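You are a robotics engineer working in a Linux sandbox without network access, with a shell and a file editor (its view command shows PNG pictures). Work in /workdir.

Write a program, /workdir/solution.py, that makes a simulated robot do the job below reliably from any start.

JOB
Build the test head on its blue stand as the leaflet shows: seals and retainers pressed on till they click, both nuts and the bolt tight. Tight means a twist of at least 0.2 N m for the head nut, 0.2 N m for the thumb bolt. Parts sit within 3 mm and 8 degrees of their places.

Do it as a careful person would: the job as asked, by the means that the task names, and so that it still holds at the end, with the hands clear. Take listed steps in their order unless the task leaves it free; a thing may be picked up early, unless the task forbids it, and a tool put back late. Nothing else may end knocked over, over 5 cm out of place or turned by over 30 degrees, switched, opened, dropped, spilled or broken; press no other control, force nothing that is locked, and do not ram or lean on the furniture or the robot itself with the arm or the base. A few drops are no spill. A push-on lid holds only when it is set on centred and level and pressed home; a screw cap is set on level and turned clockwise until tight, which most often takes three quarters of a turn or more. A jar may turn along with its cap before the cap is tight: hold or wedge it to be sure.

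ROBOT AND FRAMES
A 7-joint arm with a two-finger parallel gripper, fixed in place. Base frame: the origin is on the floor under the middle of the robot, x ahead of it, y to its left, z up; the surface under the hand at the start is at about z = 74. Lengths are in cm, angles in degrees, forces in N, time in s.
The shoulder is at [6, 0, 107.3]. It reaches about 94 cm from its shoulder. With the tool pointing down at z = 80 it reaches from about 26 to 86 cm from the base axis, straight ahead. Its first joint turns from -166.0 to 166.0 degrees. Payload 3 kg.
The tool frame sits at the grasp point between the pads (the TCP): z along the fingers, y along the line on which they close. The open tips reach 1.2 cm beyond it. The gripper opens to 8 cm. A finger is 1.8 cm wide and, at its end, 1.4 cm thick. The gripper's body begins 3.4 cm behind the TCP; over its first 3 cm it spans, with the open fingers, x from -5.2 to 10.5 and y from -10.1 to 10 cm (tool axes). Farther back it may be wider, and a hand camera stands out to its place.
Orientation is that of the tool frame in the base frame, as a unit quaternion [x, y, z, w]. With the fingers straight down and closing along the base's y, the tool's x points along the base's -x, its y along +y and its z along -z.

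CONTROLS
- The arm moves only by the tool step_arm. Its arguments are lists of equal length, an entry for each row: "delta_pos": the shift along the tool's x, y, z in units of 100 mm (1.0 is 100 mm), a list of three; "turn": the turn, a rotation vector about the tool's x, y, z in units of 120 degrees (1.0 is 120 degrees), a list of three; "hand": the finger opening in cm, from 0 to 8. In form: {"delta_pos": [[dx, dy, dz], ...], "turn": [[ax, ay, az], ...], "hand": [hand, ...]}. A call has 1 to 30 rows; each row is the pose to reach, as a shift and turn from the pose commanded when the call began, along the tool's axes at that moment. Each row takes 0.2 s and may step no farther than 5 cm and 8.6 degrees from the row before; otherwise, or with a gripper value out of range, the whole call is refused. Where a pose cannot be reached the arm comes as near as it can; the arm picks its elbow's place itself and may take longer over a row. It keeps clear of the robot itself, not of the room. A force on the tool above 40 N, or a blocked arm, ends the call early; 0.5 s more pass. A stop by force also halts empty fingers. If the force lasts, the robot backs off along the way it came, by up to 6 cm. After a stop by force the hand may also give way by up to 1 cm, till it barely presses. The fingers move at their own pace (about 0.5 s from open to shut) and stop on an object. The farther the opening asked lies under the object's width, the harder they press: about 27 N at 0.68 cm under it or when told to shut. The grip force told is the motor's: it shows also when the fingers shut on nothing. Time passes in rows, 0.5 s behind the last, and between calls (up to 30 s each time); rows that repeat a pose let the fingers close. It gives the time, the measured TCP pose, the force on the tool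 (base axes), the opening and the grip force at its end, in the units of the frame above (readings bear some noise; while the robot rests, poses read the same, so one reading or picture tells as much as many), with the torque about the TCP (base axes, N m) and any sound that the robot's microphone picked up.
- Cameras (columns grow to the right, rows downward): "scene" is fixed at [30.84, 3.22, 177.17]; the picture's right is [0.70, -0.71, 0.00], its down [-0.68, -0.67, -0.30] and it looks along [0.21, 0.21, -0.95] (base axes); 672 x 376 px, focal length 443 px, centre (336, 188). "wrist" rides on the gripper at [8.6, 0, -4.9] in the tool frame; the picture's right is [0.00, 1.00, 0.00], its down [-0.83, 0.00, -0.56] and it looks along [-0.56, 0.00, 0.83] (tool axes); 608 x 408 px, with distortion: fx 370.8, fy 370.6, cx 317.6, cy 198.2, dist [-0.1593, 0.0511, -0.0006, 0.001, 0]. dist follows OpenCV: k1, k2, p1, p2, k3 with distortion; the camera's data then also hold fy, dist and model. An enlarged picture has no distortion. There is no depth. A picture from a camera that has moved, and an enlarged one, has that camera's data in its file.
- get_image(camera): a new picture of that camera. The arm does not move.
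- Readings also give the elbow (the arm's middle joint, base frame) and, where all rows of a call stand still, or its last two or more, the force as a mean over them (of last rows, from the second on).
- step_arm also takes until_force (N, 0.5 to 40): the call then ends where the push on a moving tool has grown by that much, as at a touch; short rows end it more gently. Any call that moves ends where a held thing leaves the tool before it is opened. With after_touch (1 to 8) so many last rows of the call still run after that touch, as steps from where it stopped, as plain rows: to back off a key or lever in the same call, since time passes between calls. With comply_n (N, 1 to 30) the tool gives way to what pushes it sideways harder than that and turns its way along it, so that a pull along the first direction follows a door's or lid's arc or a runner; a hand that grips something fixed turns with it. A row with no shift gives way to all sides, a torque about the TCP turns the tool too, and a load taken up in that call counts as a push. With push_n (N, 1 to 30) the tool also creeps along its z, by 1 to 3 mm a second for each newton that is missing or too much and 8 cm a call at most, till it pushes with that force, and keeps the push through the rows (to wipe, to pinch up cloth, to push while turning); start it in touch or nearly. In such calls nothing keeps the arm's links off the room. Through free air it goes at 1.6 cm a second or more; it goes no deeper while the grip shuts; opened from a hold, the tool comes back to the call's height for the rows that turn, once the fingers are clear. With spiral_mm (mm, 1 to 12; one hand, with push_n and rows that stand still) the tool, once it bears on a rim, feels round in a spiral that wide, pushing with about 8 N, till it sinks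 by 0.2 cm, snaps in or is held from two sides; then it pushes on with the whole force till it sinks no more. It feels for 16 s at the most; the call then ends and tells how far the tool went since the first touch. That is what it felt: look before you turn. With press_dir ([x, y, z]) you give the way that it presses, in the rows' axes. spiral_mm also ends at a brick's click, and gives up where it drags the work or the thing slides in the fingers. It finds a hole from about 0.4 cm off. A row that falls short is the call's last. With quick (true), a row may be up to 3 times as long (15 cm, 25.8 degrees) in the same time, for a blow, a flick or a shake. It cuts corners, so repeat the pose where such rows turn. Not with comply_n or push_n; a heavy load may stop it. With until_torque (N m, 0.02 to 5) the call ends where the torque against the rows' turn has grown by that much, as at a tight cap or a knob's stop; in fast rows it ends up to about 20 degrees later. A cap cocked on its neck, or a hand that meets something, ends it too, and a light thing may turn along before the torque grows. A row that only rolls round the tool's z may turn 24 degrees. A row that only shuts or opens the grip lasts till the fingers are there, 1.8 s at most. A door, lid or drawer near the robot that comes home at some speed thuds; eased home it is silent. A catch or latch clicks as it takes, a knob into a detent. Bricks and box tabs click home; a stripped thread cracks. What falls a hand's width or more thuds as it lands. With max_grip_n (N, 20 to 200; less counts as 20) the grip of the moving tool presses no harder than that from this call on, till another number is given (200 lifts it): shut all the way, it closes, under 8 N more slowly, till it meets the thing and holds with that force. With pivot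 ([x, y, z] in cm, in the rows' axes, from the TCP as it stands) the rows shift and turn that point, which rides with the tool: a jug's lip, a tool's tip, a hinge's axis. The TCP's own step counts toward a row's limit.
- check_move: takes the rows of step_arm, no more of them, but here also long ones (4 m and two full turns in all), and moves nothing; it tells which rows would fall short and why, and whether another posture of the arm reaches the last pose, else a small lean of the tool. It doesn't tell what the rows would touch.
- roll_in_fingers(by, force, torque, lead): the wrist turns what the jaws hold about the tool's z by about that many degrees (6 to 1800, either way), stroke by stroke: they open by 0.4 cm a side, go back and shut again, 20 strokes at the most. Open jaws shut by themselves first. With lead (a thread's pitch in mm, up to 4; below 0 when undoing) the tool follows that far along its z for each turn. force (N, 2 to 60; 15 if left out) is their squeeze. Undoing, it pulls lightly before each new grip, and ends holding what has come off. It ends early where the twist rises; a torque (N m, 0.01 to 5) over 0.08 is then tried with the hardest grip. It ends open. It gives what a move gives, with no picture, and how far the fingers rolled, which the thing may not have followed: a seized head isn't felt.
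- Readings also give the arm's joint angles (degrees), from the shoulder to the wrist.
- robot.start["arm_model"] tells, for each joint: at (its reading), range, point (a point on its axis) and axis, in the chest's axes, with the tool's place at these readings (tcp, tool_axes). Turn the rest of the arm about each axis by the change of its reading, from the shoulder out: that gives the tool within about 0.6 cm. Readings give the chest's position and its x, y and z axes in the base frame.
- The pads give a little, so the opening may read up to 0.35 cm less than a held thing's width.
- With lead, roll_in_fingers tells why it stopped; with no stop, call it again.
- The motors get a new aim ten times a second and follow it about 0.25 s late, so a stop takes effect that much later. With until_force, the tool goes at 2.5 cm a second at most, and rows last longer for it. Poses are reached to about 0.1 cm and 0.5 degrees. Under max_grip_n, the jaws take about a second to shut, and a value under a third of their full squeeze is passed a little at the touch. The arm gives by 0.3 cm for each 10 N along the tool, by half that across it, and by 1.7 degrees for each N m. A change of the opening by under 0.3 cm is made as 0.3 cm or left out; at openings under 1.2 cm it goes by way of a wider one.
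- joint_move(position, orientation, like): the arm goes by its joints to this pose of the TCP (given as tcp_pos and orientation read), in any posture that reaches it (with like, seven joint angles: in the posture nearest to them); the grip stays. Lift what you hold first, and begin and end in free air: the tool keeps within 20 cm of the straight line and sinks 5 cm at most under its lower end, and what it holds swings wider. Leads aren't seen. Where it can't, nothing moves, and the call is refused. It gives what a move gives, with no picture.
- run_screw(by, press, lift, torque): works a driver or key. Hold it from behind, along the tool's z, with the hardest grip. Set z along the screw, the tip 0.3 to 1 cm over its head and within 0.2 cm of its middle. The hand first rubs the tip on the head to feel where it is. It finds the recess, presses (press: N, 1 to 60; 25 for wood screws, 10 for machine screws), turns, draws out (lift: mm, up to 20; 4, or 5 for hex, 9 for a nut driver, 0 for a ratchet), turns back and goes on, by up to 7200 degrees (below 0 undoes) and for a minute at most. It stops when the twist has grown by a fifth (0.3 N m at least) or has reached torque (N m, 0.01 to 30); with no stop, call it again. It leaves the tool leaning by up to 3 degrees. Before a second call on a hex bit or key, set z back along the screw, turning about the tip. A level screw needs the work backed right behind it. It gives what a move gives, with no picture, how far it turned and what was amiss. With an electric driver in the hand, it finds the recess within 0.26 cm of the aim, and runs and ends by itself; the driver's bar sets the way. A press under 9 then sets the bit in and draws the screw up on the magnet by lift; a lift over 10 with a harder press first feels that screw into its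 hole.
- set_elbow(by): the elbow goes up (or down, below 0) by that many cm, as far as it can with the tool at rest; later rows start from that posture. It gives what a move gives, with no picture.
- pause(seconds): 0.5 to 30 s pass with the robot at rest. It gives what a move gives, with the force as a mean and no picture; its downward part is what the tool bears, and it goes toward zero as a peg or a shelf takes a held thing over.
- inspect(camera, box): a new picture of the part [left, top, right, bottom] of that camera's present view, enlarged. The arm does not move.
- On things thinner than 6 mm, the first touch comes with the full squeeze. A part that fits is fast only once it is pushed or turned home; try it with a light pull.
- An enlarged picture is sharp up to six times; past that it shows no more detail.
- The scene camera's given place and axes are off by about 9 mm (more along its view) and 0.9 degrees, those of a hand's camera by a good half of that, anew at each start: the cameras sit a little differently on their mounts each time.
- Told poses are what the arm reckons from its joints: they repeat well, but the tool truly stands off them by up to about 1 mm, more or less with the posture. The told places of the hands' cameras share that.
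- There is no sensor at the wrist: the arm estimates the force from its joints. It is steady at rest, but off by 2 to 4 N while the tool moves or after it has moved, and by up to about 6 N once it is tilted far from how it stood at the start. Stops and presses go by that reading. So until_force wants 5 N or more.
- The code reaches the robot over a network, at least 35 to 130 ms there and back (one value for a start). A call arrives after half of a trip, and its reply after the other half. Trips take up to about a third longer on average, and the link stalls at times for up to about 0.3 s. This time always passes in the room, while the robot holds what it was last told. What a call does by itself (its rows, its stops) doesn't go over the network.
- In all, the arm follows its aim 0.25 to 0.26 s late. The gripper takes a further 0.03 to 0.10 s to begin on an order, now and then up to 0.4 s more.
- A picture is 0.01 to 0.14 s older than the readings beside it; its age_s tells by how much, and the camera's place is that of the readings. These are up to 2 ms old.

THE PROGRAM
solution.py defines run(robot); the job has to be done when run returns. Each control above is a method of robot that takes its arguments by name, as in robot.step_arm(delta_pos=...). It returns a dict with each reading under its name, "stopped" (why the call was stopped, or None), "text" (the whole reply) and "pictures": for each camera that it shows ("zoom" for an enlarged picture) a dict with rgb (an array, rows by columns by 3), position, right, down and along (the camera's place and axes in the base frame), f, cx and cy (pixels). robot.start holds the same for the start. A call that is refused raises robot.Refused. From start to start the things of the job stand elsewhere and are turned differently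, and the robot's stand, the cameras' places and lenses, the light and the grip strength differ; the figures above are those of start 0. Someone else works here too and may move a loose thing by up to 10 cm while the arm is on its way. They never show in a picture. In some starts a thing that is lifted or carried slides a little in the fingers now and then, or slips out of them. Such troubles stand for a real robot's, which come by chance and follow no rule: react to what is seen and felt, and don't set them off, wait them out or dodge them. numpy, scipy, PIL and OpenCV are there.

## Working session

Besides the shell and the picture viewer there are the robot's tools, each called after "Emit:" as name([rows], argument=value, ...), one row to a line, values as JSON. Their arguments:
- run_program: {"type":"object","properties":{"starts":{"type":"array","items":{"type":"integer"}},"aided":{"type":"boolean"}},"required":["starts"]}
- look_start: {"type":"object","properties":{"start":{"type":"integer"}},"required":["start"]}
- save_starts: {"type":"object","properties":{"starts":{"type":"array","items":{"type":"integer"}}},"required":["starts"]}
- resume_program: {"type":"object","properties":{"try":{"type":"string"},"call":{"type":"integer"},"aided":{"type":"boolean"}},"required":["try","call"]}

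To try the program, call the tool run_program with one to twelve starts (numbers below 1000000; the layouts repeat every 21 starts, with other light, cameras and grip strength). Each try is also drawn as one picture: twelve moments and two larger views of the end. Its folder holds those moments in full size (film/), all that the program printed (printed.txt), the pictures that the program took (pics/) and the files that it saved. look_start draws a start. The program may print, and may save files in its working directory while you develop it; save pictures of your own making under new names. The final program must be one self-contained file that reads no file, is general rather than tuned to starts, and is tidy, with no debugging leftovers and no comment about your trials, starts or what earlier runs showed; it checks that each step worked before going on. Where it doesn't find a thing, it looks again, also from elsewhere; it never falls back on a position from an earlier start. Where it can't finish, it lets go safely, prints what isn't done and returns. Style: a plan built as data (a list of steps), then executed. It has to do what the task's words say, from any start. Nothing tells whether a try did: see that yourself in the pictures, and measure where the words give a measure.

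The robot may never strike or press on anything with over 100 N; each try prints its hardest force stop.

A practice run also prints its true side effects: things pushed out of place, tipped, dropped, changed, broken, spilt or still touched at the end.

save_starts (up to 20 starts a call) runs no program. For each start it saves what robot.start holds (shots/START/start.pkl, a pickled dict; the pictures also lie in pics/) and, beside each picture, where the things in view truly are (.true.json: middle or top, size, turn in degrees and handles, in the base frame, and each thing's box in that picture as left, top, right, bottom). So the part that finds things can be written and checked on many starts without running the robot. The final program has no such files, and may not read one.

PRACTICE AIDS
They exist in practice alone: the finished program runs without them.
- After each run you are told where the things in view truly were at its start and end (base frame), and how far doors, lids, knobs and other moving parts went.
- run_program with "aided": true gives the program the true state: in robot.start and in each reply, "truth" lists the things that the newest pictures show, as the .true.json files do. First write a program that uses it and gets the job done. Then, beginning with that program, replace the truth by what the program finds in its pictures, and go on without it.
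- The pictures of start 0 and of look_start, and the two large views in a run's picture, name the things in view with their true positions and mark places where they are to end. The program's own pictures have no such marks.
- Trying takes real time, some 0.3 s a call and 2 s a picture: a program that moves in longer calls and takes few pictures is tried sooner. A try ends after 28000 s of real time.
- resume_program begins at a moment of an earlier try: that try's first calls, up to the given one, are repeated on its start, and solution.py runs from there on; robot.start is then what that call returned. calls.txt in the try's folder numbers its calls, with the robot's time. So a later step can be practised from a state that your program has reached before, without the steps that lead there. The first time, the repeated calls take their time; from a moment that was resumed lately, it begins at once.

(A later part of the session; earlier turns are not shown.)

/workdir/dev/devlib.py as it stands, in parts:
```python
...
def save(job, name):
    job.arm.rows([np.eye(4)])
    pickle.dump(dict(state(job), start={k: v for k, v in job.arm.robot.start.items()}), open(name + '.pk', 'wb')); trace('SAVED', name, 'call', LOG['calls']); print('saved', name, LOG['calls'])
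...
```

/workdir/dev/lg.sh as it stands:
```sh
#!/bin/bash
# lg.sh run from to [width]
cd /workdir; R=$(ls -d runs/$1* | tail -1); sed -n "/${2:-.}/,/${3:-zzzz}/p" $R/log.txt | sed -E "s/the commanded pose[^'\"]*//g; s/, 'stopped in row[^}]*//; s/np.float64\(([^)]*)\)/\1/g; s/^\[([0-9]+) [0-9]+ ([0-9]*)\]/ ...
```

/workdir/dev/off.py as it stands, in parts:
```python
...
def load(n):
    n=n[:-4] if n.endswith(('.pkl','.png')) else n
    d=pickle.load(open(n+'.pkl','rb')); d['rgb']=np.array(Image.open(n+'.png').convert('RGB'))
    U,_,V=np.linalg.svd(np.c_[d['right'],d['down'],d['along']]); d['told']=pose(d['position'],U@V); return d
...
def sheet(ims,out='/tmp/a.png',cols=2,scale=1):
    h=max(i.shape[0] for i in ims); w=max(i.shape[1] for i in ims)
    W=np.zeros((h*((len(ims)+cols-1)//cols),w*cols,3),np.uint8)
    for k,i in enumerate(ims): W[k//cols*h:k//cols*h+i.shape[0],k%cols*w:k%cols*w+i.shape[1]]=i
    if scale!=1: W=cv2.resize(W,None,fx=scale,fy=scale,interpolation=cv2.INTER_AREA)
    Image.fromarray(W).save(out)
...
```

```bash
cd /workdir; cat src/j_job.py; cat dev/devlib.py dev/go.py dev/build.sh
```

```text
# ---------------------------------------------------------------- the job

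@dataclass(frozen=True, eq=False)
class Place:
    """Where a part belongs."""
    name: str
    kind: Kind
    base: Kind              # what it is built onto
    at: np.ndarray          # its foot, in the axes of that
    entry: float            # how high over its place it is clear of what it slides onto
    short: float = 0.0      # how high over its place it is let go
    rests: float = 0.0      # how high over its place it stays till it is pressed or screwed home


class Job:
    def __init__(self, robot):
        self.arm, self.scene = Arm(robot), Scene()
        self.mover, self.planner = Mover(self.arm, self.scene), Planner(self.arm, self.scene)
        self.sight = Sight(self.arm, self.scene, self.mover)
        self.held = None        # the part in the fingers, with its pose in tool axes
        self.built = {}         # the parts that are in, by the names of their places
        self.done = []
        self.tried = {}         # how many snaps had been heard when a part was last brought to each place

    # taking and setting down

    def approach(self, part, plan):
        """Brings the hand over a part for the grasp that plan gives, once the part is measured from there."""
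        grasp = plan(part)
        for _ in range(4):
            if not grasp:
                break
            self.mover.go(grasp.tool @ HOVER, opening=grasp.opening)
            if not self.sight.measure(part):
                self.sight.miss(part)
                break
            grasp = plan(part)
            if grasp:
                step = offset(grasp.tool @ HOVER, self.arm.tool)
                if norm(step[:3]) < 1.6 and norm(step[3:]) < np.radians(16):
                    return grasp
        return None

    def take(self, part, grasp):
        arm, tool = self.arm, grasp.tool
        arm.opening = grasp.opening
        arm.follow([tool @ HOVER, tool @ pose(-Z * 2.5)], 1.5)
        arm.follow([tool], 0.5, until_force=10)
        trace('at grasp', offset(arm.tool, tool)[:3], arm.force, 'tilt %.0f' % angle(tool[:3, 2], -Z), grasp.tilt)
        if norm(arm.tool[:3, 3] - tool[:3, 3]) > 0.35:
            raise Trouble(f'the fingers met something on their way to the {part.kind.name}')
        arm.grip(0)
        trace('gripped', part.kind.name, arm.gap, arm.force)
        if not -0.45 < arm.gap - grasp.grip.width < 0.3 + grasp.grip.width / 20:
            arm.grip(grasp.opening)
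            raise Trouble(f'the fingers did not close on the {part.kind.name} as meant')
        self.scene.remove(part)
        self.held, arm.holding = replace(part, pose=squared(inv(arm.tool) @ part.pose, grasp.grip)), arm.gap
        over = self.scene.assembly()
        tops = [thing.skin[norm(thing.skin[:, :2] - part.middle[:2], axis=1) < part.kind.size / 2, 2] for thing in over]
        rise = np.concatenate(tops + [part.pose[2:3, 3]]).max() - part.skin[:, 2].min()
        arm.follow([shifted(arm.tool, Z * 1), shifted(arm.tool, Z * (2.5 + max(0, rise)))], 1)

    def let_go(self, opening):
        arm, part = self.arm, self.held
        part.pose, self.held, arm.holding = arm.tool @ part.pose, None, None
        self.scene.things.append(part)
        arm.grip(opening)
        return part

    def set_down(self, tilt):
        """Puts the held part on a free place of the bench, with the hand at this tilt."""
        arm, width = self.arm, self.arm.gap
        tool = self.planner.setting_down(self.held, tilt, min(OPEN, width + 1.6))
        self.mover.go(shifted(tool, Z * 2.5), self.held)
        arm.follow([shifted(tool, Z * 1)], 1)
        arm.follow([shifted(tool, -Z * 0.08)], 0.25, until_force=7)
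        part = self.let_go(width + 0.5)
        trace('set down', part.kind.name, part.middle, 'lean %.0f' % part.lean, arm.force)
        arm.rows([np.eye(4)] * 3)
        arm.grip(width + 1.6)
        arm.follow([arm.tool @ HOVER], 1.2)
        if part.kind is SPRINGS and part.lean > 90:
            part.pose = part.pose @ pose(2 * part.kind.middle, spin(X * 180))
        if part.lean < part.kind.steady:
            part.pose = pose((*part.pose[:2, 3], BENCH), swing(part.pose[:3, 2], Z) @ part.pose[:3, :3])

    def shift(self, part):
        """Sets a part down elsewhere, as nearly upright as can be; tells whether there was a way to."""
        grasp = self.approach(part, self.planner.moving_grasp)
        if grasp:
            self.take(part, grasp)
            self.set_down(grasp.tilt)
        return bool(grasp)

    def choose(self, kind):
        """The loose part of this kind to use next: one that is left on the stand, or else a handy one."""
        def awkward(part):
            on_stand = (abs(apply(inv(self.scene.stand.pose), part.middle)[:2]) < (8.5, 3.6)).all()
            return (-5 * on_stand + 8 * max(0, 0.6 - part.score) + part.lean / 180 + part.failures
                    + max(0, norm(part.middle[:2]) - 75) / 20)

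        self.sight.search(kind)
        return min(self.scene.loose(kind), key=awkward)

    def fetch(self, kind):
        """Takes a part of this kind as it is built in; first turns it, or clears the way to it, if need be."""
        planner = self.planner
        for _ in range(10):
            part = self.choose(kind)
            if not self.sight.examine(part):
                continue
            part.failures += 1
            grasp = self.approach(part, planner.building_grasp)
            if grasp:
                return self.take(part, grasp)
            if part in self.scene.things and not self.shift(part) and part in self.scene.things:
                blocker = planner.blocker(part)
                trace('blocker', blocker and blocker.kind.name)
                if blocker and self.sight.examine(blocker):
                    self.shift(blocker)
        raise Trouble(f'no {kind.name} could be taken')

    # building in

    def target(self, place):
        base = next(thing for thing in self.scene.assembly() if thing.kind is place.base)
        return base.pose @ pose(place.at)

    def over(self, target):
        """The tool pose, turned as little as can be, at which the held part is at the target."""
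        now = self.arm.tool @ self.held.pose
        if self.held.kind.round:
            target = pose(target[:3, 3], swing(now[:3, 2], target[:3, 2]) @ now[:3, :3])
        return target @ inv(self.held.pose)

    def bring(self, place, rise):
        """Carries the held part to stand this high over its place."""
        part, target = self.held, self.target(place)
        yaws = np.arange(0, 360, 10) if part.kind.round else [0]
        tools = [target @ pose(Z * (place.short + 0.25), spin(Z * yaw)) @ inv(part.pose) for yaw in yaws]
        way = pose(part.pose[:3, 2] * (rise - place.short - 0.25))
        hands = [BODY + fingers(self.arm.gap + more) for more in (0.7, 0.4)]
        _, i, k = self.planner.best(tools, 0, hands, Obstacles(self.scene), way)
        if i is None:
            raise Trouble(f'there is no room for the hand at the {place.name}')
        self.mover.go(tools[i] @ way, part)
        return (0.7, 0.4)[k]

    def sight_in(self, place):
        """Measures the held part and its place in one picture; gives the place's pose."""
        part, sight, target = self.held, self.sight, self.target(place)
        skin = apply(self.arm.tool @ part.pose, part.kind.shape.skin())
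        view = sight.close_view(np.r_[skin, around(target[:3, 3], 2.5)], 0.9)
        view.screen = view.hand
        score = sight.measure_held(part, view)
        if score < 0.25:
            raise Trouble(f'the {part.kind.name} is not seen as it should sit in the fingers')
        view.screen = view.hand + part.kind.shape.at(view.tool @ part.pose)
        return sight.drift(view, target[:3, 3]) @ target

    def lower(self, place, target, feel):
        """Lowers the held part as far as it is carried; tells whether it got there."""
        arm = self.arm

        def left():
            return (arm.tool @ self.held.pose)[2, 3] - target[2, 3] - place.short

        arm.follow([self.over(shifted(target, Z * (place.entry + 0.5)))], 1)
        for _ in range(3):
            arm.follow([self.over(shifted(target, Z * (place.short - 0.15)))], 0.3, until_force=12)
            trace('down', apply(inv(target), (arm.tool @ self.held.pose)[:3, 3]), arm.force)
            if left() < 0.17 or norm(arm.force[:2]) < 4:
                break
            target = shifted(target, np.r_[arm.force[:2] * 0.012, 0])
        if left() >= 0.17 and feel:
            arm.rows([np.eye(4)] * 5, push_n=9, spiral_mm=3, press_dir=(-arm.tool[2, :3]).tolist())
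            trace('felt', apply(inv(target), (arm.tool @ self.held.pose)[:3, 3]), arm.force)
        return left() < 0.17

    def sits(self, place, part=None):
        """Looks whether a part sits at its place, from several sides if need be; notes it as built in if so."""
        scene, sight, kind, target = self.scene, self.sight, place.kind, self.target(place)
        heights = np.r_[place.rests, np.arange(0, place.entry + 0.3, 0.3)]
        stand_in, tried, best = Thing(kind, shifted(target, Z * place.rests)), [], Fit(target)
        scene.remove(part)
        for look in range(3):
            if look or not part or kind is SPRINGS:
                scene.things.append(stand_in)
                try:
                    tried.append(sight.face(stand_in, 17 + kind.size / 2, tried))
                finally:
                    scene.remove(stand_in)
            fit = sight.on_axis(kind, target, heights)
            away = apply(inv(target), fit.pose[:3, 3]) - Z * place.rests
            if (fit.score > 0.3 and norm(away[:2]) < 0.25 and -0.2 - place.rests < away[2] < 0.2
                    and angle(fit.pose[:3, 2], Z) < 5):
                exact = fit.pose if place.base is STANDS else target
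                self.built[place.name] = scene.add(kind, pose((*exact[:2, 3], target[2, 3] + place.rests),
                                                              spin(Z * heading(exact[:3, 0]))), loose=False)
                return True
            best = fit if fit.score > best.score else best
        if best.score > 0.3:
            scene.things.append(Thing(kind, best.pose, score=best.score))
        sight.hint = target[:3, 3] if part else sight.hint
        return False

    def put(self, place):
        """Fetches a part and sets it into its place."""
        arm = self.arm
        if self.tried.pop(place.name, None) is not None and self.sits(place):
            self.tried[place.name] = self.snaps
            return
        self.fetch(place.kind)
        rise = place.entry + (4 if place.kind is SPRINGS else 1)
        more = self.bring(place, rise)
        self.tried[place.name] = self.snaps = arm.snaps
        for attempt in range(3):
            if self.lower(place, self.sight_in(place), feel=attempt > 0 and place.base is not STANDS):
                break
            arm.follow([shifted(arm.tool, Z * (self.target(place)[2, 3] + rise - (arm.tool @ self.held.pose)[2, 3]))], 1)
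        else:
            raise Trouble(f'the {place.kind.name} does not go down')
        part = self.let_go(arm.gap + more)
        arm.follow([arm.tool @ pose(-Z * 1.5), arm.tool @ pose(-Z * 4)], 1)
        if not self.sits(place, part):
            raise Trouble(f'the {place.kind.name} does not sit in its place')

    def above(self, part, height, gap, rolls=(0,)):
        """Brings the tool over a built-in part, to stand on its axis with the finger tips at this height."""
        target = pose((*part.pose[:2, 3], part.pose[2, 3] + height + TIP))
        tools = [target @ pose(rot=upright(heading(self.scene.stand.pose[:3, 0]) + yaw)) for yaw in range(0, 360, 10)]
        hand = sum(((BODY + fingers(gap)).at(pose(rot=spin(Z * roll))) for roll in rolls), Shape())
        i = self.planner.best(tools, 0, [hand], Obstacles(self.scene, part), pose(-Z * 3))[1]
        if i is None:
            raise Trouble(f'there is no room for the hand over the {part.kind.name}')
        self.mover.go(tools[i] @ pose(-Z * 3.5), opening=max(gap, 2.0))
        view = self.sight.close_view(around(part.middle, 2.5), 0.9)
        view.screen = view.hand
        return self.sight.drift(view, part.middle) @ tools[i]

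    def press(self, place):
        """Pushes a part down, with the fingers nearly shut round the valve stem, till it clicks."""
        arm, part = self.arm, self.built[place.name]
        if arm.snaps == self.tried[place.name]:
            tool = self.above(part, 2 * part.kind.middle[2], 1.1)
            arm.follow([shifted(tool, Z * 0.8)], 1)
            arm.grip(0.95)
            arm.follow([shifted(tool, -Z * 0.5)], 0.2, until_force=6)
            for force in (14, 24, 30, 30):
                if arm.snaps == self.tried[place.name]:
                    arm.rows([np.eye(4)] * 8, push_n=force)
                    trace('push', force, '%.2f' % (arm.tool[2, 3] - tool[2, 3]), arm.force)
            arm.follow([shifted(arm.tool, Z * 0.6)], 1)
            arm.grip(2)
            arm.follow([shifted(arm.tool, Z * 3.5)], 2)
        if arm.snaps == self.tried[place.name]:
            raise Trouble(f'the {place.kind.name} has not clicked')
        part.pose = self.target(place)

    def strokes(self, home, opening):
        """Three short clockwise strokes with the hardest grip, the fingers going back open."""
        stroke = ((0, opening), (-STROKE, opening), (-STROKE, opening), (-STROKE, 0), (-STROKE, 0),
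                  (0, 0), (STROKE, 0), (STROKE, 0), (STROKE, opening), (STROKE, opening))
        start = inv(self.arm.tool) @ home
        reply = self.arm.rows([start @ pose(rot=spin(Z * roll)) for roll, _ in stroke] * 3, [gap for _, gap in stroke] * 3)
        if reply['stopped']:
            self.arm.grip(opening)
            raise Trouble(f'the turning was stopped ({reply["stopped"]})')

    def tighten(self, place):
        """Screws a part down till it is at its place and hard strokes take it no farther."""
        arm, part, kind, target = self.arm, self.built[place.name], place.kind, self.target(place)
        opening, tips = kind.grips[0].width + 0.45, kind.grips[0].a[2] + (0.3 if kind is NUTS else 0)
        tool = self.above(part, tips, opening, (-STROKE, STROKE))
        arm.grip(opening)
        axis, heights = tool[:3, 3] - Z * (tips + TIP), []

        def measure():
            top = apply(part.pose, kind.shape.skin()[kind.shape.skin()[:, 2] > tips - 1.5])
            view = self.sight.close_view(top, 0.6, part)
            guess = pose((*axis[:2], part.pose[2, 3]), part.pose[:3, :3])
            found = view.seek(kind.shape, [guess], 0.35, 0.03)[0].pose
            fit = view.fit(kind.shape, found, stiffness((0.005, 0.005, 0.3), 0.1), guess, reach=0.08)
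            part.pose[2, 3] = fit.pose[2, 3]
            heights.append(fit.pose[2, 3] - target[2, 3])
            trace('screw', '%.2f' % fit.score, '%.3f' % heights[-1], arm.force, check(kind, fit.pose))

        for _ in range(14):
            home = pose((*axis[:2], part.pose[2, 3] + tips + TIP), tool[:3, :3])
            if heights:
                for _ in range(int(np.clip(heights[-1] / 0.05, 2, 5))):
                    self.strokes(home, opening)
            else:
                arm.follow([home, home @ pose(rot=spin(Z * STROKE))], 1)
            measure()
            if len(heights) > 1 and heights[-2] - heights[-1] < 0.03 and heights[-1] < 0.22:
                break
        else:
            raise Trouble(f'the {place.kind.name} does not screw down')
        arm.follow([home, shifted(home, Z * 4)], 1.5)
        part.pose = target

    def align(self, place):
        """Measures a part that others are built onto, from two sides."""
        part, sight, tried, weight = self.built[place.name], self.sight, [], stiffness((0.2, 0.2, 0.02), (0.05, 0.05, 2))
        for _ in range(2):
            tried.append(sight.face(part, 22, tried))
            view = sight.close_view(part.skin, 2, part, self.scene.stand)
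            fit = view.fit(part.kind.shape, part.pose, weight, reach=0.2)
            trace('align', '%.2f' % fit.score, offset(fit.pose, part.pose)[:3], np.degrees(offset(fit.pose, part.pose)[5]), check(part.kind, fit.pose))
            part.pose, weight = fit.pose, weight + inv(inv(fit.weight + stiffness(5, 10)) + inv(stiffness(0.04, 0.1)))
        for other in self.scene.assembly():
            if other.kind in (INTAKE, EXHAUST):
                stem = apply(part.pose, STEMS[other.kind is EXHAUST])
                other.pose = pose((*stem[:2], other.pose[2, 3]))

    # getting ready, and getting out of trouble

    def prepare(self, _):
        self.sight.set_up()
        self.sight.survey()
        trace('survey', sorted(p.kind.name.split()[-1] + ' %.2f' % p.score for p in self.scene.loose()))

    def withdraw(self, _=None):
        """Lifts the hand clear of everything."""
        arm = self.arm
        if not self.held:
            arm.grip(max(arm.opening, arm.gap + 0.4, 1.3))
        arm.follow([arm.tool @ pose(-Z * 2), shifted(arm.tool @ pose(-Z * 4), Z * max(2, BENCH + 20 - arm.tool[2, 3]))], 2)

    def recover(self):
        """Brings the hand to where it is empty and free."""
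        arm = self.arm
        for _ in range(3):
            try:
                if self.held and arm.gap < 0.15:
                    self.sight.hint, self.held, arm.holding = (arm.tool @ self.held.pose)[:3, 3], None, None
                arm.holding = arm.gap if self.held else None
                self.withdraw()
                if self.held:
                    self.set_down(np.degrees(np.arcsin(arm.tool[2, 0])))
                return
            except Trouble as trouble:
                print(f'while recovering: {trouble}')

import pickle, time, os, json
from PIL import Image
np.set_printoptions(precision=2, suppress=True, linewidth=200)
LOG = dict(n=0, tag='v', truth=None, calls=0, time=0, name='')
def trace(*a):
    with open('log.txt', 'a') as f: print('[%d %.0f %s]' % (LOG['calls'], LOG['time'], LOG['name'][:3]), *a, file=f)
class Spy:
    """saves every picture with its camera data"""
    def __init__(s, robot, start=None): s._r = robot; s.start = {**(start or {}), **{k: v for k, v in robot.start.items() if not (start and k == 'pictures')}}; s.Refused = robot.Refused; s.last = s.start
    def __getattr__(s, name):
        f = getattr(s._r, name)
        def call(**kw):
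            LOG['calls'] += 1
            r = f(**kw)
            if 'tcp_pos' in r:
                s.last = r; LOG['time'] = r['time']
                extra = {k: v for k, v in r.items() if v and k not in ('text', 'time', 'tcp_pos', 'orientation', 'wrist_force', 'moment', 'finger_gap', 'grasp_force', 'joint angles', 'elbow', 'chest position', 'chest axes', 'pictures', 'truth') and not k.startswith(('joints allow', 'stopped in', 'mean force', 'stops so'))}
                if 'stopped' in extra: extra['stopped'] = extra['stopped'].split(';')[0].replace('the force on the tool changed by as much as was asked', 'FORCE').replace('stopped in ', '')
                lines = [l for l in r['text'].split('\n') if l.split(':')[0] not in r]
                if extra or lines: trace('   >>', name, extra, lines)
            if name == 'inspect':
                p = r['pictures']['zoom']; nm = '%03d_%s' % (LOG['n'], LOG['tag']); LOG['n'] += 1; LOG['truth'] = r.get('truth'); LOG.setdefault('all', []).extend(r.get('truth') or []); LOG['name'] = nm
                Image.fromarray(p['rgb']).save(nm + '.png', compress_level=1)
                d = {k: v for k, v in p.items() if k != 'rgb'}; d.update(truth=r.get('truth'), name=nm, gap=s.last['finger_gap'], box=kw['box'], q=s.last['joint angles'])
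                if 'job' in LOG: d['state'] = state(LOG['job'])
                pickle.dump(d, open(nm + '.pkl', 'wb'))
            return r
        return call
def state(job):
    return dict(C=job.sight.eye.correction, hues=job.scene.hues, bare=np.packbits(job.scene.bare), things=[(t.kind.name, t.pose, t.loose, t.score) for t in job.scene.things], calls=LOG['calls'], n=LOG['n'],
                held=(job.held.kind.name, job.held.pose) if job.held else None, opening=job.arm.opening, built={k: job.scene.things.index(t) for k, t in getattr(job, 'built', {}).items() if t in job.scene.things}, done=list(getattr(job, 'done', [])), tried=dict(getattr(job, 'tried', {})), snaps=getattr(job.arm, 'snaps', 0))
def restore(job, st):
    kinds = {k.name: k for k in globals().values() if isinstance(k, Kind)}
    sc = job.scene; sc.things[:] = [Thing(kinds[n], p, l, s) for n, p, l, s in st['things']]; sc.hues = st.get('hues'); job.sight.eye.correction = st['C']
    if 'bare' in st: sc.bare = np.unpackbits(st['bare']).reshape(sc.bare.shape) > 0; job.built = {k: sc.things[i] for k, i in st['built'].items()}; job.done = st['done']; job.tried = st['tried']; job.arm.snaps = st['snaps']
    for t in sc.things:
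        if t.kind.name in ('stand', 'leaflet', 'kitting board'): setattr(sc, t.kind.name.split()[-1], t)
    job.held = Thing(kinds[st['held'][0]], st['held'][1]) if st['held'] else None; job.arm.opening = st['opening']
def save(job, name):
    job.arm.rows([np.eye(4)])
    pickle.dump(dict(state(job), start={k: v for k, v in job.arm.robot.start.items()}), open(name + '.pk', 'wb')); trace('SAVED', name, 'call', LOG['calls']); print('saved', name, LOG['calls'])
def begin(robot, path=None):
    st = pickle.load(open('/workdir/runs/' + path, 'rb')) if path else None
    job = Job(Spy(robot, st and st['start']))
    if st: restore(job, st); LOG['calls'] = st['calls']
    LOG['job'] = job
    return job
def truth_of(job, name):
    S = job.scene.stand.pose
    return [(np.round(apply(inv(S), t['centre']), 2).tolist(), t['tilt']) for t in LOG['truth'] or [] if name in t['name'] and 'centre' in t and norm(apply(inv(S), t['centre'])[:2]) < 9]
TRUE_NAMES={'bright intake valve':INTAKE,'black exhaust valve':EXHAUST,'cylinder head':HEADS,'head nut':NUTS,'spring seat':SEATS,'stem seal':SEALS,'valve spring':SPRINGS,'spring retainer':RETAINERS,'lash cap':CAPS,'rocker carrier':CARRIERS,'thumb bolt':BOLTS}
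def check(kind, frame):
    ts = [t for t in LOG['truth'] or [] if TRUE_NAMES.get(t['name']) is kind and 'centre' in t]
    if not ts: return ''
    m = apply(frame, kind.middle); t = min(ts, key=lambda t: norm(m - t['centre']))
    return '| err %s t%s' % ((m - t['centre']).round(2), t['tilt'])
def checkpoint(job):
    job.arm.rows([np.eye(4)]); n = len(job.done)
    pickle.dump(dict(state(job), start=dict(job.arm.robot.start)), open('s%02d.pk' % n, 'wb')); trace('SAVED s%02d' % n, 'call', LOG['calls'])
    if n >= LOG.get('stop', 99): raise SystemExit
def run(robot):
    job = begin(robot, RESUME); LOG['stop'] = STOP
    try: execute(job)
    except SystemExit: pass
    except Exception:
        import traceback; trace(traceback.format_exc()); print(traceback.format_exc()[-600:])
#!/bin/bash
# build.sh [extra files]: concatenates the sources into solution.py
cd /workdir; cat src/*.py "$@" > solution.py; python3 -c "import solution"
```

```bash
cd /workdir; ls runs | tail; ls runs/031_start9 | head -30; grep -n -i "bolt" runs/031_start9/log.txt | head -40 | cut -c1-200; cat runs/031_start9/printed.txt | tail -30
```

```text
030_start31
030_start33
030_start34
030_start35
030_start36
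030_start37
030_start38
030_start40
031_start11
031_start9
000_prepare.pkl
000_prepare.png
001_prepare.pkl
001_prepare.png
002_prepare.pkl
002_prepare.png
003_prepare.pkl
003_prepare.png
004_prepare.pkl
004_prepare.png
005_prepare.pkl
005_prepare.png
006_prepare.pkl
006_prepare.png
007_prepare.pkl
007_prepare.png
008_prepare.pkl
008_prepare.png
009_prepare.pkl
009_prepare.png
010_prepare.pkl
010_prepare.png
011_prepare.pkl
011_prepare.png
012_prepare.pkl
012_prepare.png
013_prepare.pkl
013_prepare.png
014_prepare.pkl
014_prepare.png
11:[31 40 019]    tell [59.89 10.58] retainer 0.13/29 cap 0.27/0 valve 0.14/87 valve 0.21/95 bolt 0.17/77 seat 0.08/48
12:[33 40 021]    tell [67.36 30.97] retainer 0.55/0 cap 0.21/128 valve 0.27/86 valve 0.23/91 bolt 0.36/180 seat 0.30/65
13:[35 40 023]    tell [46.25 26.79] retainer 0.36/66 cap 0.43/69 valve 0.45/97 valve 0.50/98 bolt 0.49/85 seat 0.20/88
14:[37 40 025]    tell [49.75 -0.11] retainer 0.10/68 cap 0.18/150 valve 0.15/91 valve 0.20/95 bolt 0.19/89 seat 0.08/67
15:[39 40 027]    tell [43.26 54.67] retainer 0.17/87 cap 0.62/0 valve 0.17/95 valve 0.25/97 bolt 0.15/180 seat 0.11/25
16:[41 40 029]    tell [47.51  3.06] retainer 0.04/0 cap 0.00/0 valve 0.15/88 valve 0.16/0 bolt 0.12/180 seat 0.03/91
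17:[43 40 031]    tell [67.44 -0.87] retainer 0.22/0 cap 0.23/47 valve 0.33/97 valve 0.22/91 bolt 0.33/79 seat 0.12/0
18:[45 40 033]    tell [51.78 -1.22] retainer 0.10/87 cap 0.00/0 valve 0.11/101 valve 0.16/94 bolt 0.15/79 seat 0.08/45
20:[50 74 037]    tell [83.09 26.24] retainer 0.09/152 cap 0.11/150 valve 0.09/89 valve 0.14/96 bolt 0.11/88 seat 0.06/0
21:[52 74 039]    tell [66.19 67.69] retainer 0.20/62 cap 0.28/143 valve 0.18/98 valve 0.30/96 bolt 0.18/84 seat 0.12/61
22:[54 74 041]    tell [64.96 18.56] retainer 0.22/120 cap 0.23/158 valve 0.20/90 valve 0.26/89 bolt 0.34/179 seat 0.18/69
23:[56 74 043]    tell [64.74 16.39] retainer 0.24/92 cap 0.21/180 valve 0.18/95 valve 0.24/99 bolt 0.25/85 seat 0.15/88
24:[58 74 045]    tell [96.67 37.27] retainer 0.00/0 cap 0.00/0 valve 0.05/96 valve 0.13/99 bolt 0.09/95 seat 0.00/0
25:[60 74 047]    tell [72.22 25.59] retainer 0.06/120 cap 0.14/158 valve 0.12/83 valve 0.19/102 bolt 0.14/180 seat 0.04/20
26:[62 74 049]    tell [63.67  6.65] retainer 0.00/0 cap 0.00/0 valve 0.06/0 valve 0.08/98 bolt 0.07/95 seat 0.00/0
30:[69 100 055]    tell [13.31 58.91] retainer 0.32/71 cap 0.22/180 valve 0.52/0 valve 0.26/0 bolt 0.45/88 seat 0.17/0
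31:[71 100 057]    tell [38.86 66.  ] retainer 0.23/100 cap 0.23/146 valve 0.12/0 valve 0.29/90 bolt 0.23/67 seat 0.10/0
33:[76 112 061]    tell [-2.37 79.08] retainer 0.08/0 cap 0.12/180 valve 0.12/98 valve 0.19/106 bolt 0.12/180 seat 0.06/0
34:[78 112 063]    tell [-16.37  97.5 ] retainer 0.32/23 cap 0.22/180 valve 0.33/94 valve 0.24/0 bolt 0.30/90 seat 0.16/0
35:[80 112 065]    tell [32.73 96.24] retainer 0.15/22 cap 0.15/150 valve 0.12/0 valve 0.19/0 bolt 0.15/180 seat 0.09/0
36:[82 112 067]    tell [-14.32  73.64] retainer 0.10/45 cap 0.13/64 valve 0.11/91 valve 0.16/95 bolt 0.11/84 seat 0.07/24
37:[84 112 069]    tell [ 5.16 90.35] retainer 0.11/45 cap 0.16/64 valve 0.12/89 valve 0.17/86 bolt 0.11/93 seat 0.07/0
38:[86 112 071]    tell [10.49 81.02] retainer 0.09/44 cap 0.08/143 valve 0.12/98 valve 0.17/93 bolt 0.14/180 seat 0.08/87
39:[88 112 073]    tell [-15.87  74.  ] retainer 0.05/41 cap 0.00/0 valve 0.12/92 valve 0.15/96 bolt 0.11/88 seat 0.04/0
40:[90 112 075]    tell [-15.61  71.97] retainer 0.04/89 cap 0.07/180 valve 0.11/102 valve 0.16/98 bolt 0.12/81 seat 0.04/0
44:[98 136 081]    tell [-18.3   71.16] retainer 0.08/0 cap 0.12/180 valve 0.13/90 valve 0.18/93 bolt 0.13/96 seat 0.06/0
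45:[100 136 083]    tell [-31.51  84.03] retainer 0.23/0 cap 0.26/180 valve 0.40/90 valve 0.35/90 bolt 0.35/83 seat 0.15/44
46:[102 136 085]    tell [-29.05  85.43] retainer 0.28/0 cap 0.19/43 valve 0.36/0 valve 0.30/96 bolt 0.39/180 seat 0.15/43
47:[104 136 087]    tell [-13.1   66.82] retainer 0.11/65 cap 0.16/156 valve 0.15/91 valve 0.20/102 bolt 0.13/87 seat 0.08/44
48:[106 136 089]    tell [-14.83  81.64] retainer 0.00/0 cap 0.00/0 valve 0.08/93 valve 0.10/100 bolt 0.07/89 seat 0.00/0
49:[108 136 091]    tell [-18.89  78.29] retainer 0.10/122 cap 0.05/79 valve 0.11/98 valve 0.17/98 bolt 0.12/96 seat 0.07/47
50:[110 136 093]    tell [-14.79  78.72] retainer 0.00/0 cap 0.00/0 valve 0.00/0 valve 0.06/0 bolt 0.03/96 seat 0.00/0
54:[117 160 099]    tell [16.18 45.33] retainer 0.09/91 cap 0.11/124 valve 0.16/82 valve 0.26/100 bolt 0.16/180 seat 0.07/0
55:[119 160 101]    tell [15.52 34.76] retainer 0.63/0 cap 0.25/96 valve 0.28/90 valve 0.27/85 bolt 0.41/180 seat 0.31/172
56:[121 160 103]    tell [18.38 41.85] retainer 0.20/92 cap 0.34/180 valve 0.31/0 valve 0.46/0 bolt 0.29/180 seat 0.12/59
57:[123 160 105]    tell [45.74 27.66] retainer 0.32/44 cap 0.35/112 valve 0.44/95 valve 0.40/96 bolt 0.55/84 seat 0.18/92
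58:[123 160 105] survey ['bolt 0.34', 'bolt 0.39', 'bolt 0.55', 'cap 0.62', 'carrier 0.60', 'head 0.70', 'nut 0.39', 'nut 0.45', 'retainer 0.55', 'retainer 0.63', 'seal 0.76', 'seal 0.78', 'seat 0.81'
62:[129 178 109]    tell [12.54 33.18] retainer 0.14/53 cap 0.12/159 valve 0.15/104 valve 0.20/99 bolt 0.16/180 seat 0.14/115
99:[188 258 128]    tell [-17.28  64.37] retainer 0.08/0 cap 0.09/180 valve 0.17/88 valve 0.18/0 bolt 0.13/180 seat 0.06/83
100:[190 258 130]    tell [-21.22  98.57] retainer 0.32/47 cap 0.20/180 valve 0.28/90 valve 0.18/90 bolt 0.30/84 seat 0.17/90
put exhaust valve: the exhaust valve does not go down
tighten exhaust nut: row 1 steps farther than a row can; nothing moved
put exhaust stem seal: it slipped in the fingers
put exhaust stem seal: it slipped in the fingers
put thumb bolt: the thumb bolt can not be looked at
put thumb bolt: the thumb bolt can not be looked at
put thumb bolt: the thumb bolt can not be looked at
put thumb bolt: the thumb bolt can not be looked at
put thumb bolt: the thumb bolt can not be looked at
put thumb bolt: the thumb bolt can not be looked at
put thumb bolt: the thumb bolt can not be looked at
not done: put thumb bolt, tighten thumb bolt, withdraw
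```

```bash
cd /workdir; grep -n -i "bolt" runs/031_start11/log.txt | head -40 | cut -c1-200; grep -n ">>" runs/031_start9/log.txt | grep -v FORCE | cut -c1-220 | head -40
```

```text
11:[33 43 020]    tell [47.92 30.43] retainer 0.59/0 cap 0.27/110 valve 0.28/90 valve 0.34/89 bolt 0.39/180 seat 0.27/0
12:[35 43 022]    tell [69.25 -5.76] retainer 0.49/0 cap 0.18/122 valve 0.27/0 valve 0.26/90 bolt 0.38/180 seat 0.29/0
14:[40 62 026]    tell [77.33 25.28] retainer 0.32/27 cap 0.28/147 valve 0.38/91 valve 0.40/99 bolt 0.47/79 seat 0.17/24
15:[42 62 028]    tell [88.32 51.59] retainer 0.24/68 cap 0.33/105 valve 0.27/84 valve 0.33/95 bolt 0.19/92 seat 0.14/93
17:[47 76 032]    tell [41.45 51.93] retainer 0.32/49 cap 0.18/65 valve 0.50/0 valve 0.26/0 bolt 0.41/180 seat 0.17/0
19:[52 84 036]    tell [59.17 81.82] retainer 0.16/43 cap 0.23/83 valve 0.19/79 valve 0.28/88 bolt 0.22/83 seat 0.11/45
22:[60 94 042]    tell [37.5  35.11] retainer 0.17/113 cap 0.28/0 valve 0.25/0 valve 0.53/0 bolt 0.26/180 seat 0.13/91
23:[62 94 044]    tell [46.25 23.34] retainer 0.20/93 cap 0.60/0 valve 0.16/89 valve 0.24/95 bolt 0.18/180 seat 0.11/89
24:[62 94 044] survey ['bolt 0.47', 'cap 0.60', 'cap 0.73', 'carrier 0.63', 'head 0.65', 'nut 0.46', 'nut 0.49', 'retainer 0.49', 'retainer 0.59', 'seal 0.77', 'seal 0.88', 'seat 0.77', 'seat 0.79', '
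94:[192 429 082]    tell [56.62 77.97] retainer 0.13/120 cap 0.22/60 valve 0.20/98 valve 0.29/98 bolt 0.22/85 seat 0.09/68
145:[289 713 108] missed thumb bolt [78.82 28.61 75.28]
146:[291 713 110]    tell [96.53 34.54] retainer 0.37/73 cap 0.26/36 valve 0.35/98 valve 0.32/96 bolt 0.52/84 seat 0.16/21
237:[432 918 145]    tell [49.7  21.43] retainer 0.65/0 cap 0.25/115 valve 0.28/0 valve 0.24/100 bolt 0.40/180 seat 0.31/0
292:[518 1040 167] ===== put thumb bolt 0
293:[520 1045 168] measure thumb bolt 0.43 [-0.04 -0.04 -0.02] lean 84 
295:[523 1047 170] measure thumb bolt 0.43 [ 0.02  0.03 -0.  ] lean 84 
297:[526 1050 172] measure thumb bolt 0.42 [0.01 0.   0.02] lean 84 
299:[529 1052 174] measure thumb bolt 0.43 [-0.04 -0.03 -0.  ] lean 84 
301:[532 1054 176] measure thumb bolt 0.43 [ 0.03 -0.01 -0.02] lean 84 
303:[535 1057 178] measure thumb bolt 0.43 [-0.03  0.03  0.  ] lean 84 
305:[538 1059 180] measure thumb bolt 0.42 [-0.01  0.01  0.01] lean 84 
307:[541 1061 182] measure thumb bolt 0.42 [ 0.02 -0.   -0.01] lean 84 
309:[544 1064 184] measure thumb bolt 0.43 [-0.01 -0.02 -0.  ] lean 84 
311:[547 1066 186] measure thumb bolt 0.43 [-0.01 -0.   -0.01] lean 84 
313:[548 1066 187] TROUBLE no thumb bolt could be taken
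314:[550 1069 187] ===== put thumb bolt 1
315:[552 1071 188] measure thumb bolt 0.42 [0.02 0.01 0.01] lean 84 
317:[555 1073 190] measure thumb bolt 0.43 [-0.03  0.01 -0.  ] lean 84 
319:[558 1076 192] measure thumb bolt 0.43 [ 0.05 -0.01 -0.01] lean 84 
321:[561 1078 194] measure thumb bolt 0.43 [-0.02 -0.03  0.01] lean 84 
323:[564 1080 196] measure thumb bolt 0.42 [-0.01  0.02  0.01] lean 84 
325:[567 1083 198] measure thumb bolt 0.43 [-0.    0.01 -0.01] lean 84 
327:[570 1085 200] measure thumb bolt 0.43 [ 0.02  0.03 -0.01] lean 84 
329:[573 1088 202] measure thumb bolt 0.42 [ 0.01 -0.01  0.01] lean 84 
331:[576 1090 204] measure thumb bolt 0.42 [ 0.01 -0.02 -0.01] lean 84 
333:[579 1092 206] measure thumb bolt 0.43 [ 0.01 -0.01 -0.01] lean 84 
335:[580 1092 207] TROUBLE no thumb bolt could be taken
336:[582 1096 207] ===== put thumb bolt 2
337:[584 1097 208] measure thumb bolt 0.44 [-0.04  0.    0.01] lean 84 
339:[587 1100 210] measure thumb bolt 0.43 [-0.02  0.02  0.01] lean 84 
224:[425 933 209]    >> step_arm {'heard': 'snap'} []
237:[449 981 221]    >> step_arm {'stopped': 'row 5: the held thing left the tool', 'heard': 'thud, thud, thud'} []
273:[531 1131 265]    >> step_arm {'stopped': 'row 4: the held thing left the tool'} []
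294:[565 1179 278]    >> step_arm {'heard': 'snap'} []
317:[599 1238 294]    >> step_arm {'stopped': 'row 5: it sank and bears again, or is held from two sides', 'the tool went since the first touch': [-0.04, 0.23, -1.43]} []
353:[657 1328 314]    >> step_arm {'heard': 'snap'} []
376:[694 1382 329]    >> step_arm {'heard': 'snap'} []
392:[716 1414 334]    >> step_arm {'stopped': 'row 5: it sank and bears again, or is held from two sides', 'the tool went since the first touch': [-0.11, -0.34, -0.58]} []
481:[846 1612 423]    >> step_arm {'out of reach, approached as far as the arm can': 'row 3 (row 3: the arm is stretched; short by 2.0 cm and 0.0 degrees)'} []
484:[848 1614 423]    >> step_arm {'out of reach, approached as far as the arm can': 'row 1 (row 1: the arm is stretched; short by 1.0 cm and 0.0 degrees)'} []
487:[850 1616 423]    >> step_arm {'out of reach, approached as far as the arm can': 'row 1 (row 1: the arm is stretched; short by 1.0 cm and 0.0 degrees)'} []
490:[852 1618 423]    >> step_arm {'out of reach, approached as far as the arm can': 'row 1 (row 1: the arm is stretched; short by 1.1 cm and 0.0 degrees)'} []
```

```bash
cd /workdir; sed -n '58p' runs/031_start9/log.txt; dev/lg.sh 031_start9 "put thumb bolt 0" "put thumb bolt 2" 200; ls runs/031_start9 | grep -v "^[0-9]"; python3 - <<'E'
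import pickle,glob,numpy as np
np.set_printoptions(precision=2,suppress=True)
for R in ('031_start9','031_start11'):
    last=None
    for f in sorted(glob.glob(f'runs/{R}/*.pkl')):
        d=pickle.load(open(f,'rb'))
        for t in d.get('truth') or []:
            if 'bolt' in t['name']:
                c=t.get('centre') or t.get('top')
                if last is None or np.linalg.norm(np.array(c)-last)>0.3: print(R,d['name'],t); last=np.array(c)
E
```

```text
[123 160 105] survey ['bolt 0.34', 'bolt 0.39', 'bolt 0.55', 'cap 0.62', 'carrier 0.60', 'head 0.70', 'nut 0.39', 'nut 0.45', 'retainer 0.55', 'retainer 0.63', 'seal 0.76', 'seal 0.78', 'seat 0.81', 'seat 0.82', 'spring 0.60', 'spring 0.75', 'valve 0.29', 'valve 0.30', 'valve 0.33', 'valve 0.33', 'valve 0.40', 'valve 0.46', 'valve 0.52']
778 369 ===== put thumb bolt 0
780 370 measure thumb bolt .27 [.47 -.47 -.04] lean 90 
781 371 missed intake valve [83.36 14.94 75.67]
783 373 tell [88.9 16.2] retainer .36/53 cap .28/138 valve .29/110 valve .29/89 bolt .42/81 seat .14/53
785 375 tell [78.13 7.07] retainer .21/93 cap .20/180 valve .34/92 valve .28/96 bolt .27/94 seat .11/66
787 377 tell [96.15 19.58] retainer .07/61 cap .16/180 valve .15/98 valve .20/91 bolt .15/92 seat .05/127
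789 379 tell [99.51 22.03] retainer .10/149 cap .15/23 valve .11/0 valve .15/97 bolt .11/86 seat .05/91
791 380 measure thumb bolt .19 [.72 .65 -.03] lean 78 
791 380 missed thumb bolt [84.41 13.11 75.1]
793 382 tell [91.4 16.53] head .22/0
795 384 tell [91.4 16.53] retainer .14/92 cap .14/180 valve .20/98 valve .21/96 bolt .22/180 seat .07/0
797 386 tell [77.37 6.24] retainer .22/45 cap .24/150 valve .32/96 valve .22/0 bolt .33/92 seat .10/68
799 387 measure thumb bolt .19 [.21 -.69 .75] lean 92 
799 387 missed thumb bolt [79.78 8.34 74.73]
800 388 missed thumb bolt [67.04 15.95 78.97]
800 388 missed lash cap [60.62 27.86 75.32]
801 389 tell [83.24 6.6] head .23/0
802 390 tell [86.57 11.53] seal .19/47
804 392 tell [83.24 6.6] retainer .12/67 cap .18/180 valve .25/0 valve .25/0 bolt .23/180 seat .14/61
806 394 tell [99.29 10.53] retainer .09/180 cap .14/180 valve .13/90 valve .20/89 bolt .13/86 seat .06/47
808 396 tell [97.8 25.76] retainer .26/67 cap .28/65 valve .26/0 valve .29/94 bolt .26/86 seat .13/85
810 398 tell [100.33 15.58] retainer .09/83 cap .15/123 valve .18/104 valve .21/115 bolt .15/91 seat .14/0
812 400 tell [60.7 25.77] retainer .18/93 cap .26/180 valve .33/90 valve .36/91 bolt .28/90 seat .15/90
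814 402 tell [60.08 20.02] retainer .26/43 cap .24/19 valve .37/94 valve .35/94 bolt .37/81 seat .18/46
816 404 tell [86.99 10.98] retainer .24/51 cap .20/43 valve .34/87 valve .31/0 bolt .31/83 seat .11/48
818 405 measure thumb bolt .11 [-4.45 -6.4 9.58] lean 180 
818 405 missed thumb bolt [63.16 22.34 75.09]
819 406 missed intake valve [56.88 24.25 76.37]
820 407 tell [64.81 15.] head .15/0
822 409 tell [64.81 15.] retainer .07/45 cap .10/180 valve .15/95 valve .19/94 bolt .16/81 seat .05/0
824 411 tell [97.13 23.82] retainer .24/44 cap .25/132 valve .18/92 valve .21/89 bolt .11/83 seat .13/43
826 413 tell [87.67 16.33] retainer .20/123 cap .22/108 valve .23/93 valve .28/98 bolt .22/84 seat .12/43
828 415 tell [62.12 28.09] retainer .22/24 cap .38/59 valve .14/97 valve .17/95 bolt .21/98 seat .12/43
831 416 measure thumb bolt .19 [.34 .77 -.01] lean 180 
831 416 missed thumb bolt [-29.73 84.37 78.97]
832 417 missed thumb bolt [-13.45 100.65 78.95]
833 418 tell [-36.43 88.42] carrier .21/73
834 419 tell [-29.81 88.18] head .23/0
836 421 tell [-29.81 88.18] retainer .09/0 cap .14/61 valve .25/0 valve .26/0 bolt .27/180 seat .07/60
838 423 tell [-39.78 96.05] retainer .07/125 cap .00/0 valve .17/90 valve .23/90 bolt .15/94 seat .06/29
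838 423 TROUBLE the thumb bolt can not be looked at
840 423 ===== put thumb bolt 1
840 423 TROUBLE the thumb bolt can not be looked at
842 423 ===== put thumb bolt 2
calls.txt
film
film.png
log.txt
pics
printed.txt
s01.pk
s02.pk
s03.pk
s04.pk
s05.pk
s06.pk
s07.pk
s08.pk
s09.pk
s10.pk
s11.pk
s12.pk
s13.pk
s14.pk
s15.pk
s16.pk
s17.pk
s18.pk
s19.pk
s20.pk
s21.pk
s22.pk
s23.pk
s24.pk
solution.py
```

```bash
cd /workdir; cat > dev/sheet.py <<'E'
import sys,glob
from PIL import Image,ImageDraw
run=sys.argv[1]; ns=sys.argv[2:]
R=sorted(glob.glob(f'/workdir/runs/{run}*'))[-1]
W=456;H=306;cols=3
im=Image.new('RGB',(W*min(cols,len(ns)),H*((len(ns)+cols-1)//cols)))
for k,n in enumerate(ns):
    f=glob.glob(f'{R}/{int(n):03d}_*.png')[0]
    p=Image.open(f).convert('RGB').resize((W,H),Image.LANCZOS); ImageDraw.Draw(p).text((3,3),f.split('/')[-1],fill=(255,255,0))
    im.paste(p,(W*(k%cols),H*(k//cols)))
im.save('/tmp/sheet.png')
E
python3 dev/sheet.py 031_start9 10 34 50 76 371 381
```

```text
(no output)
```

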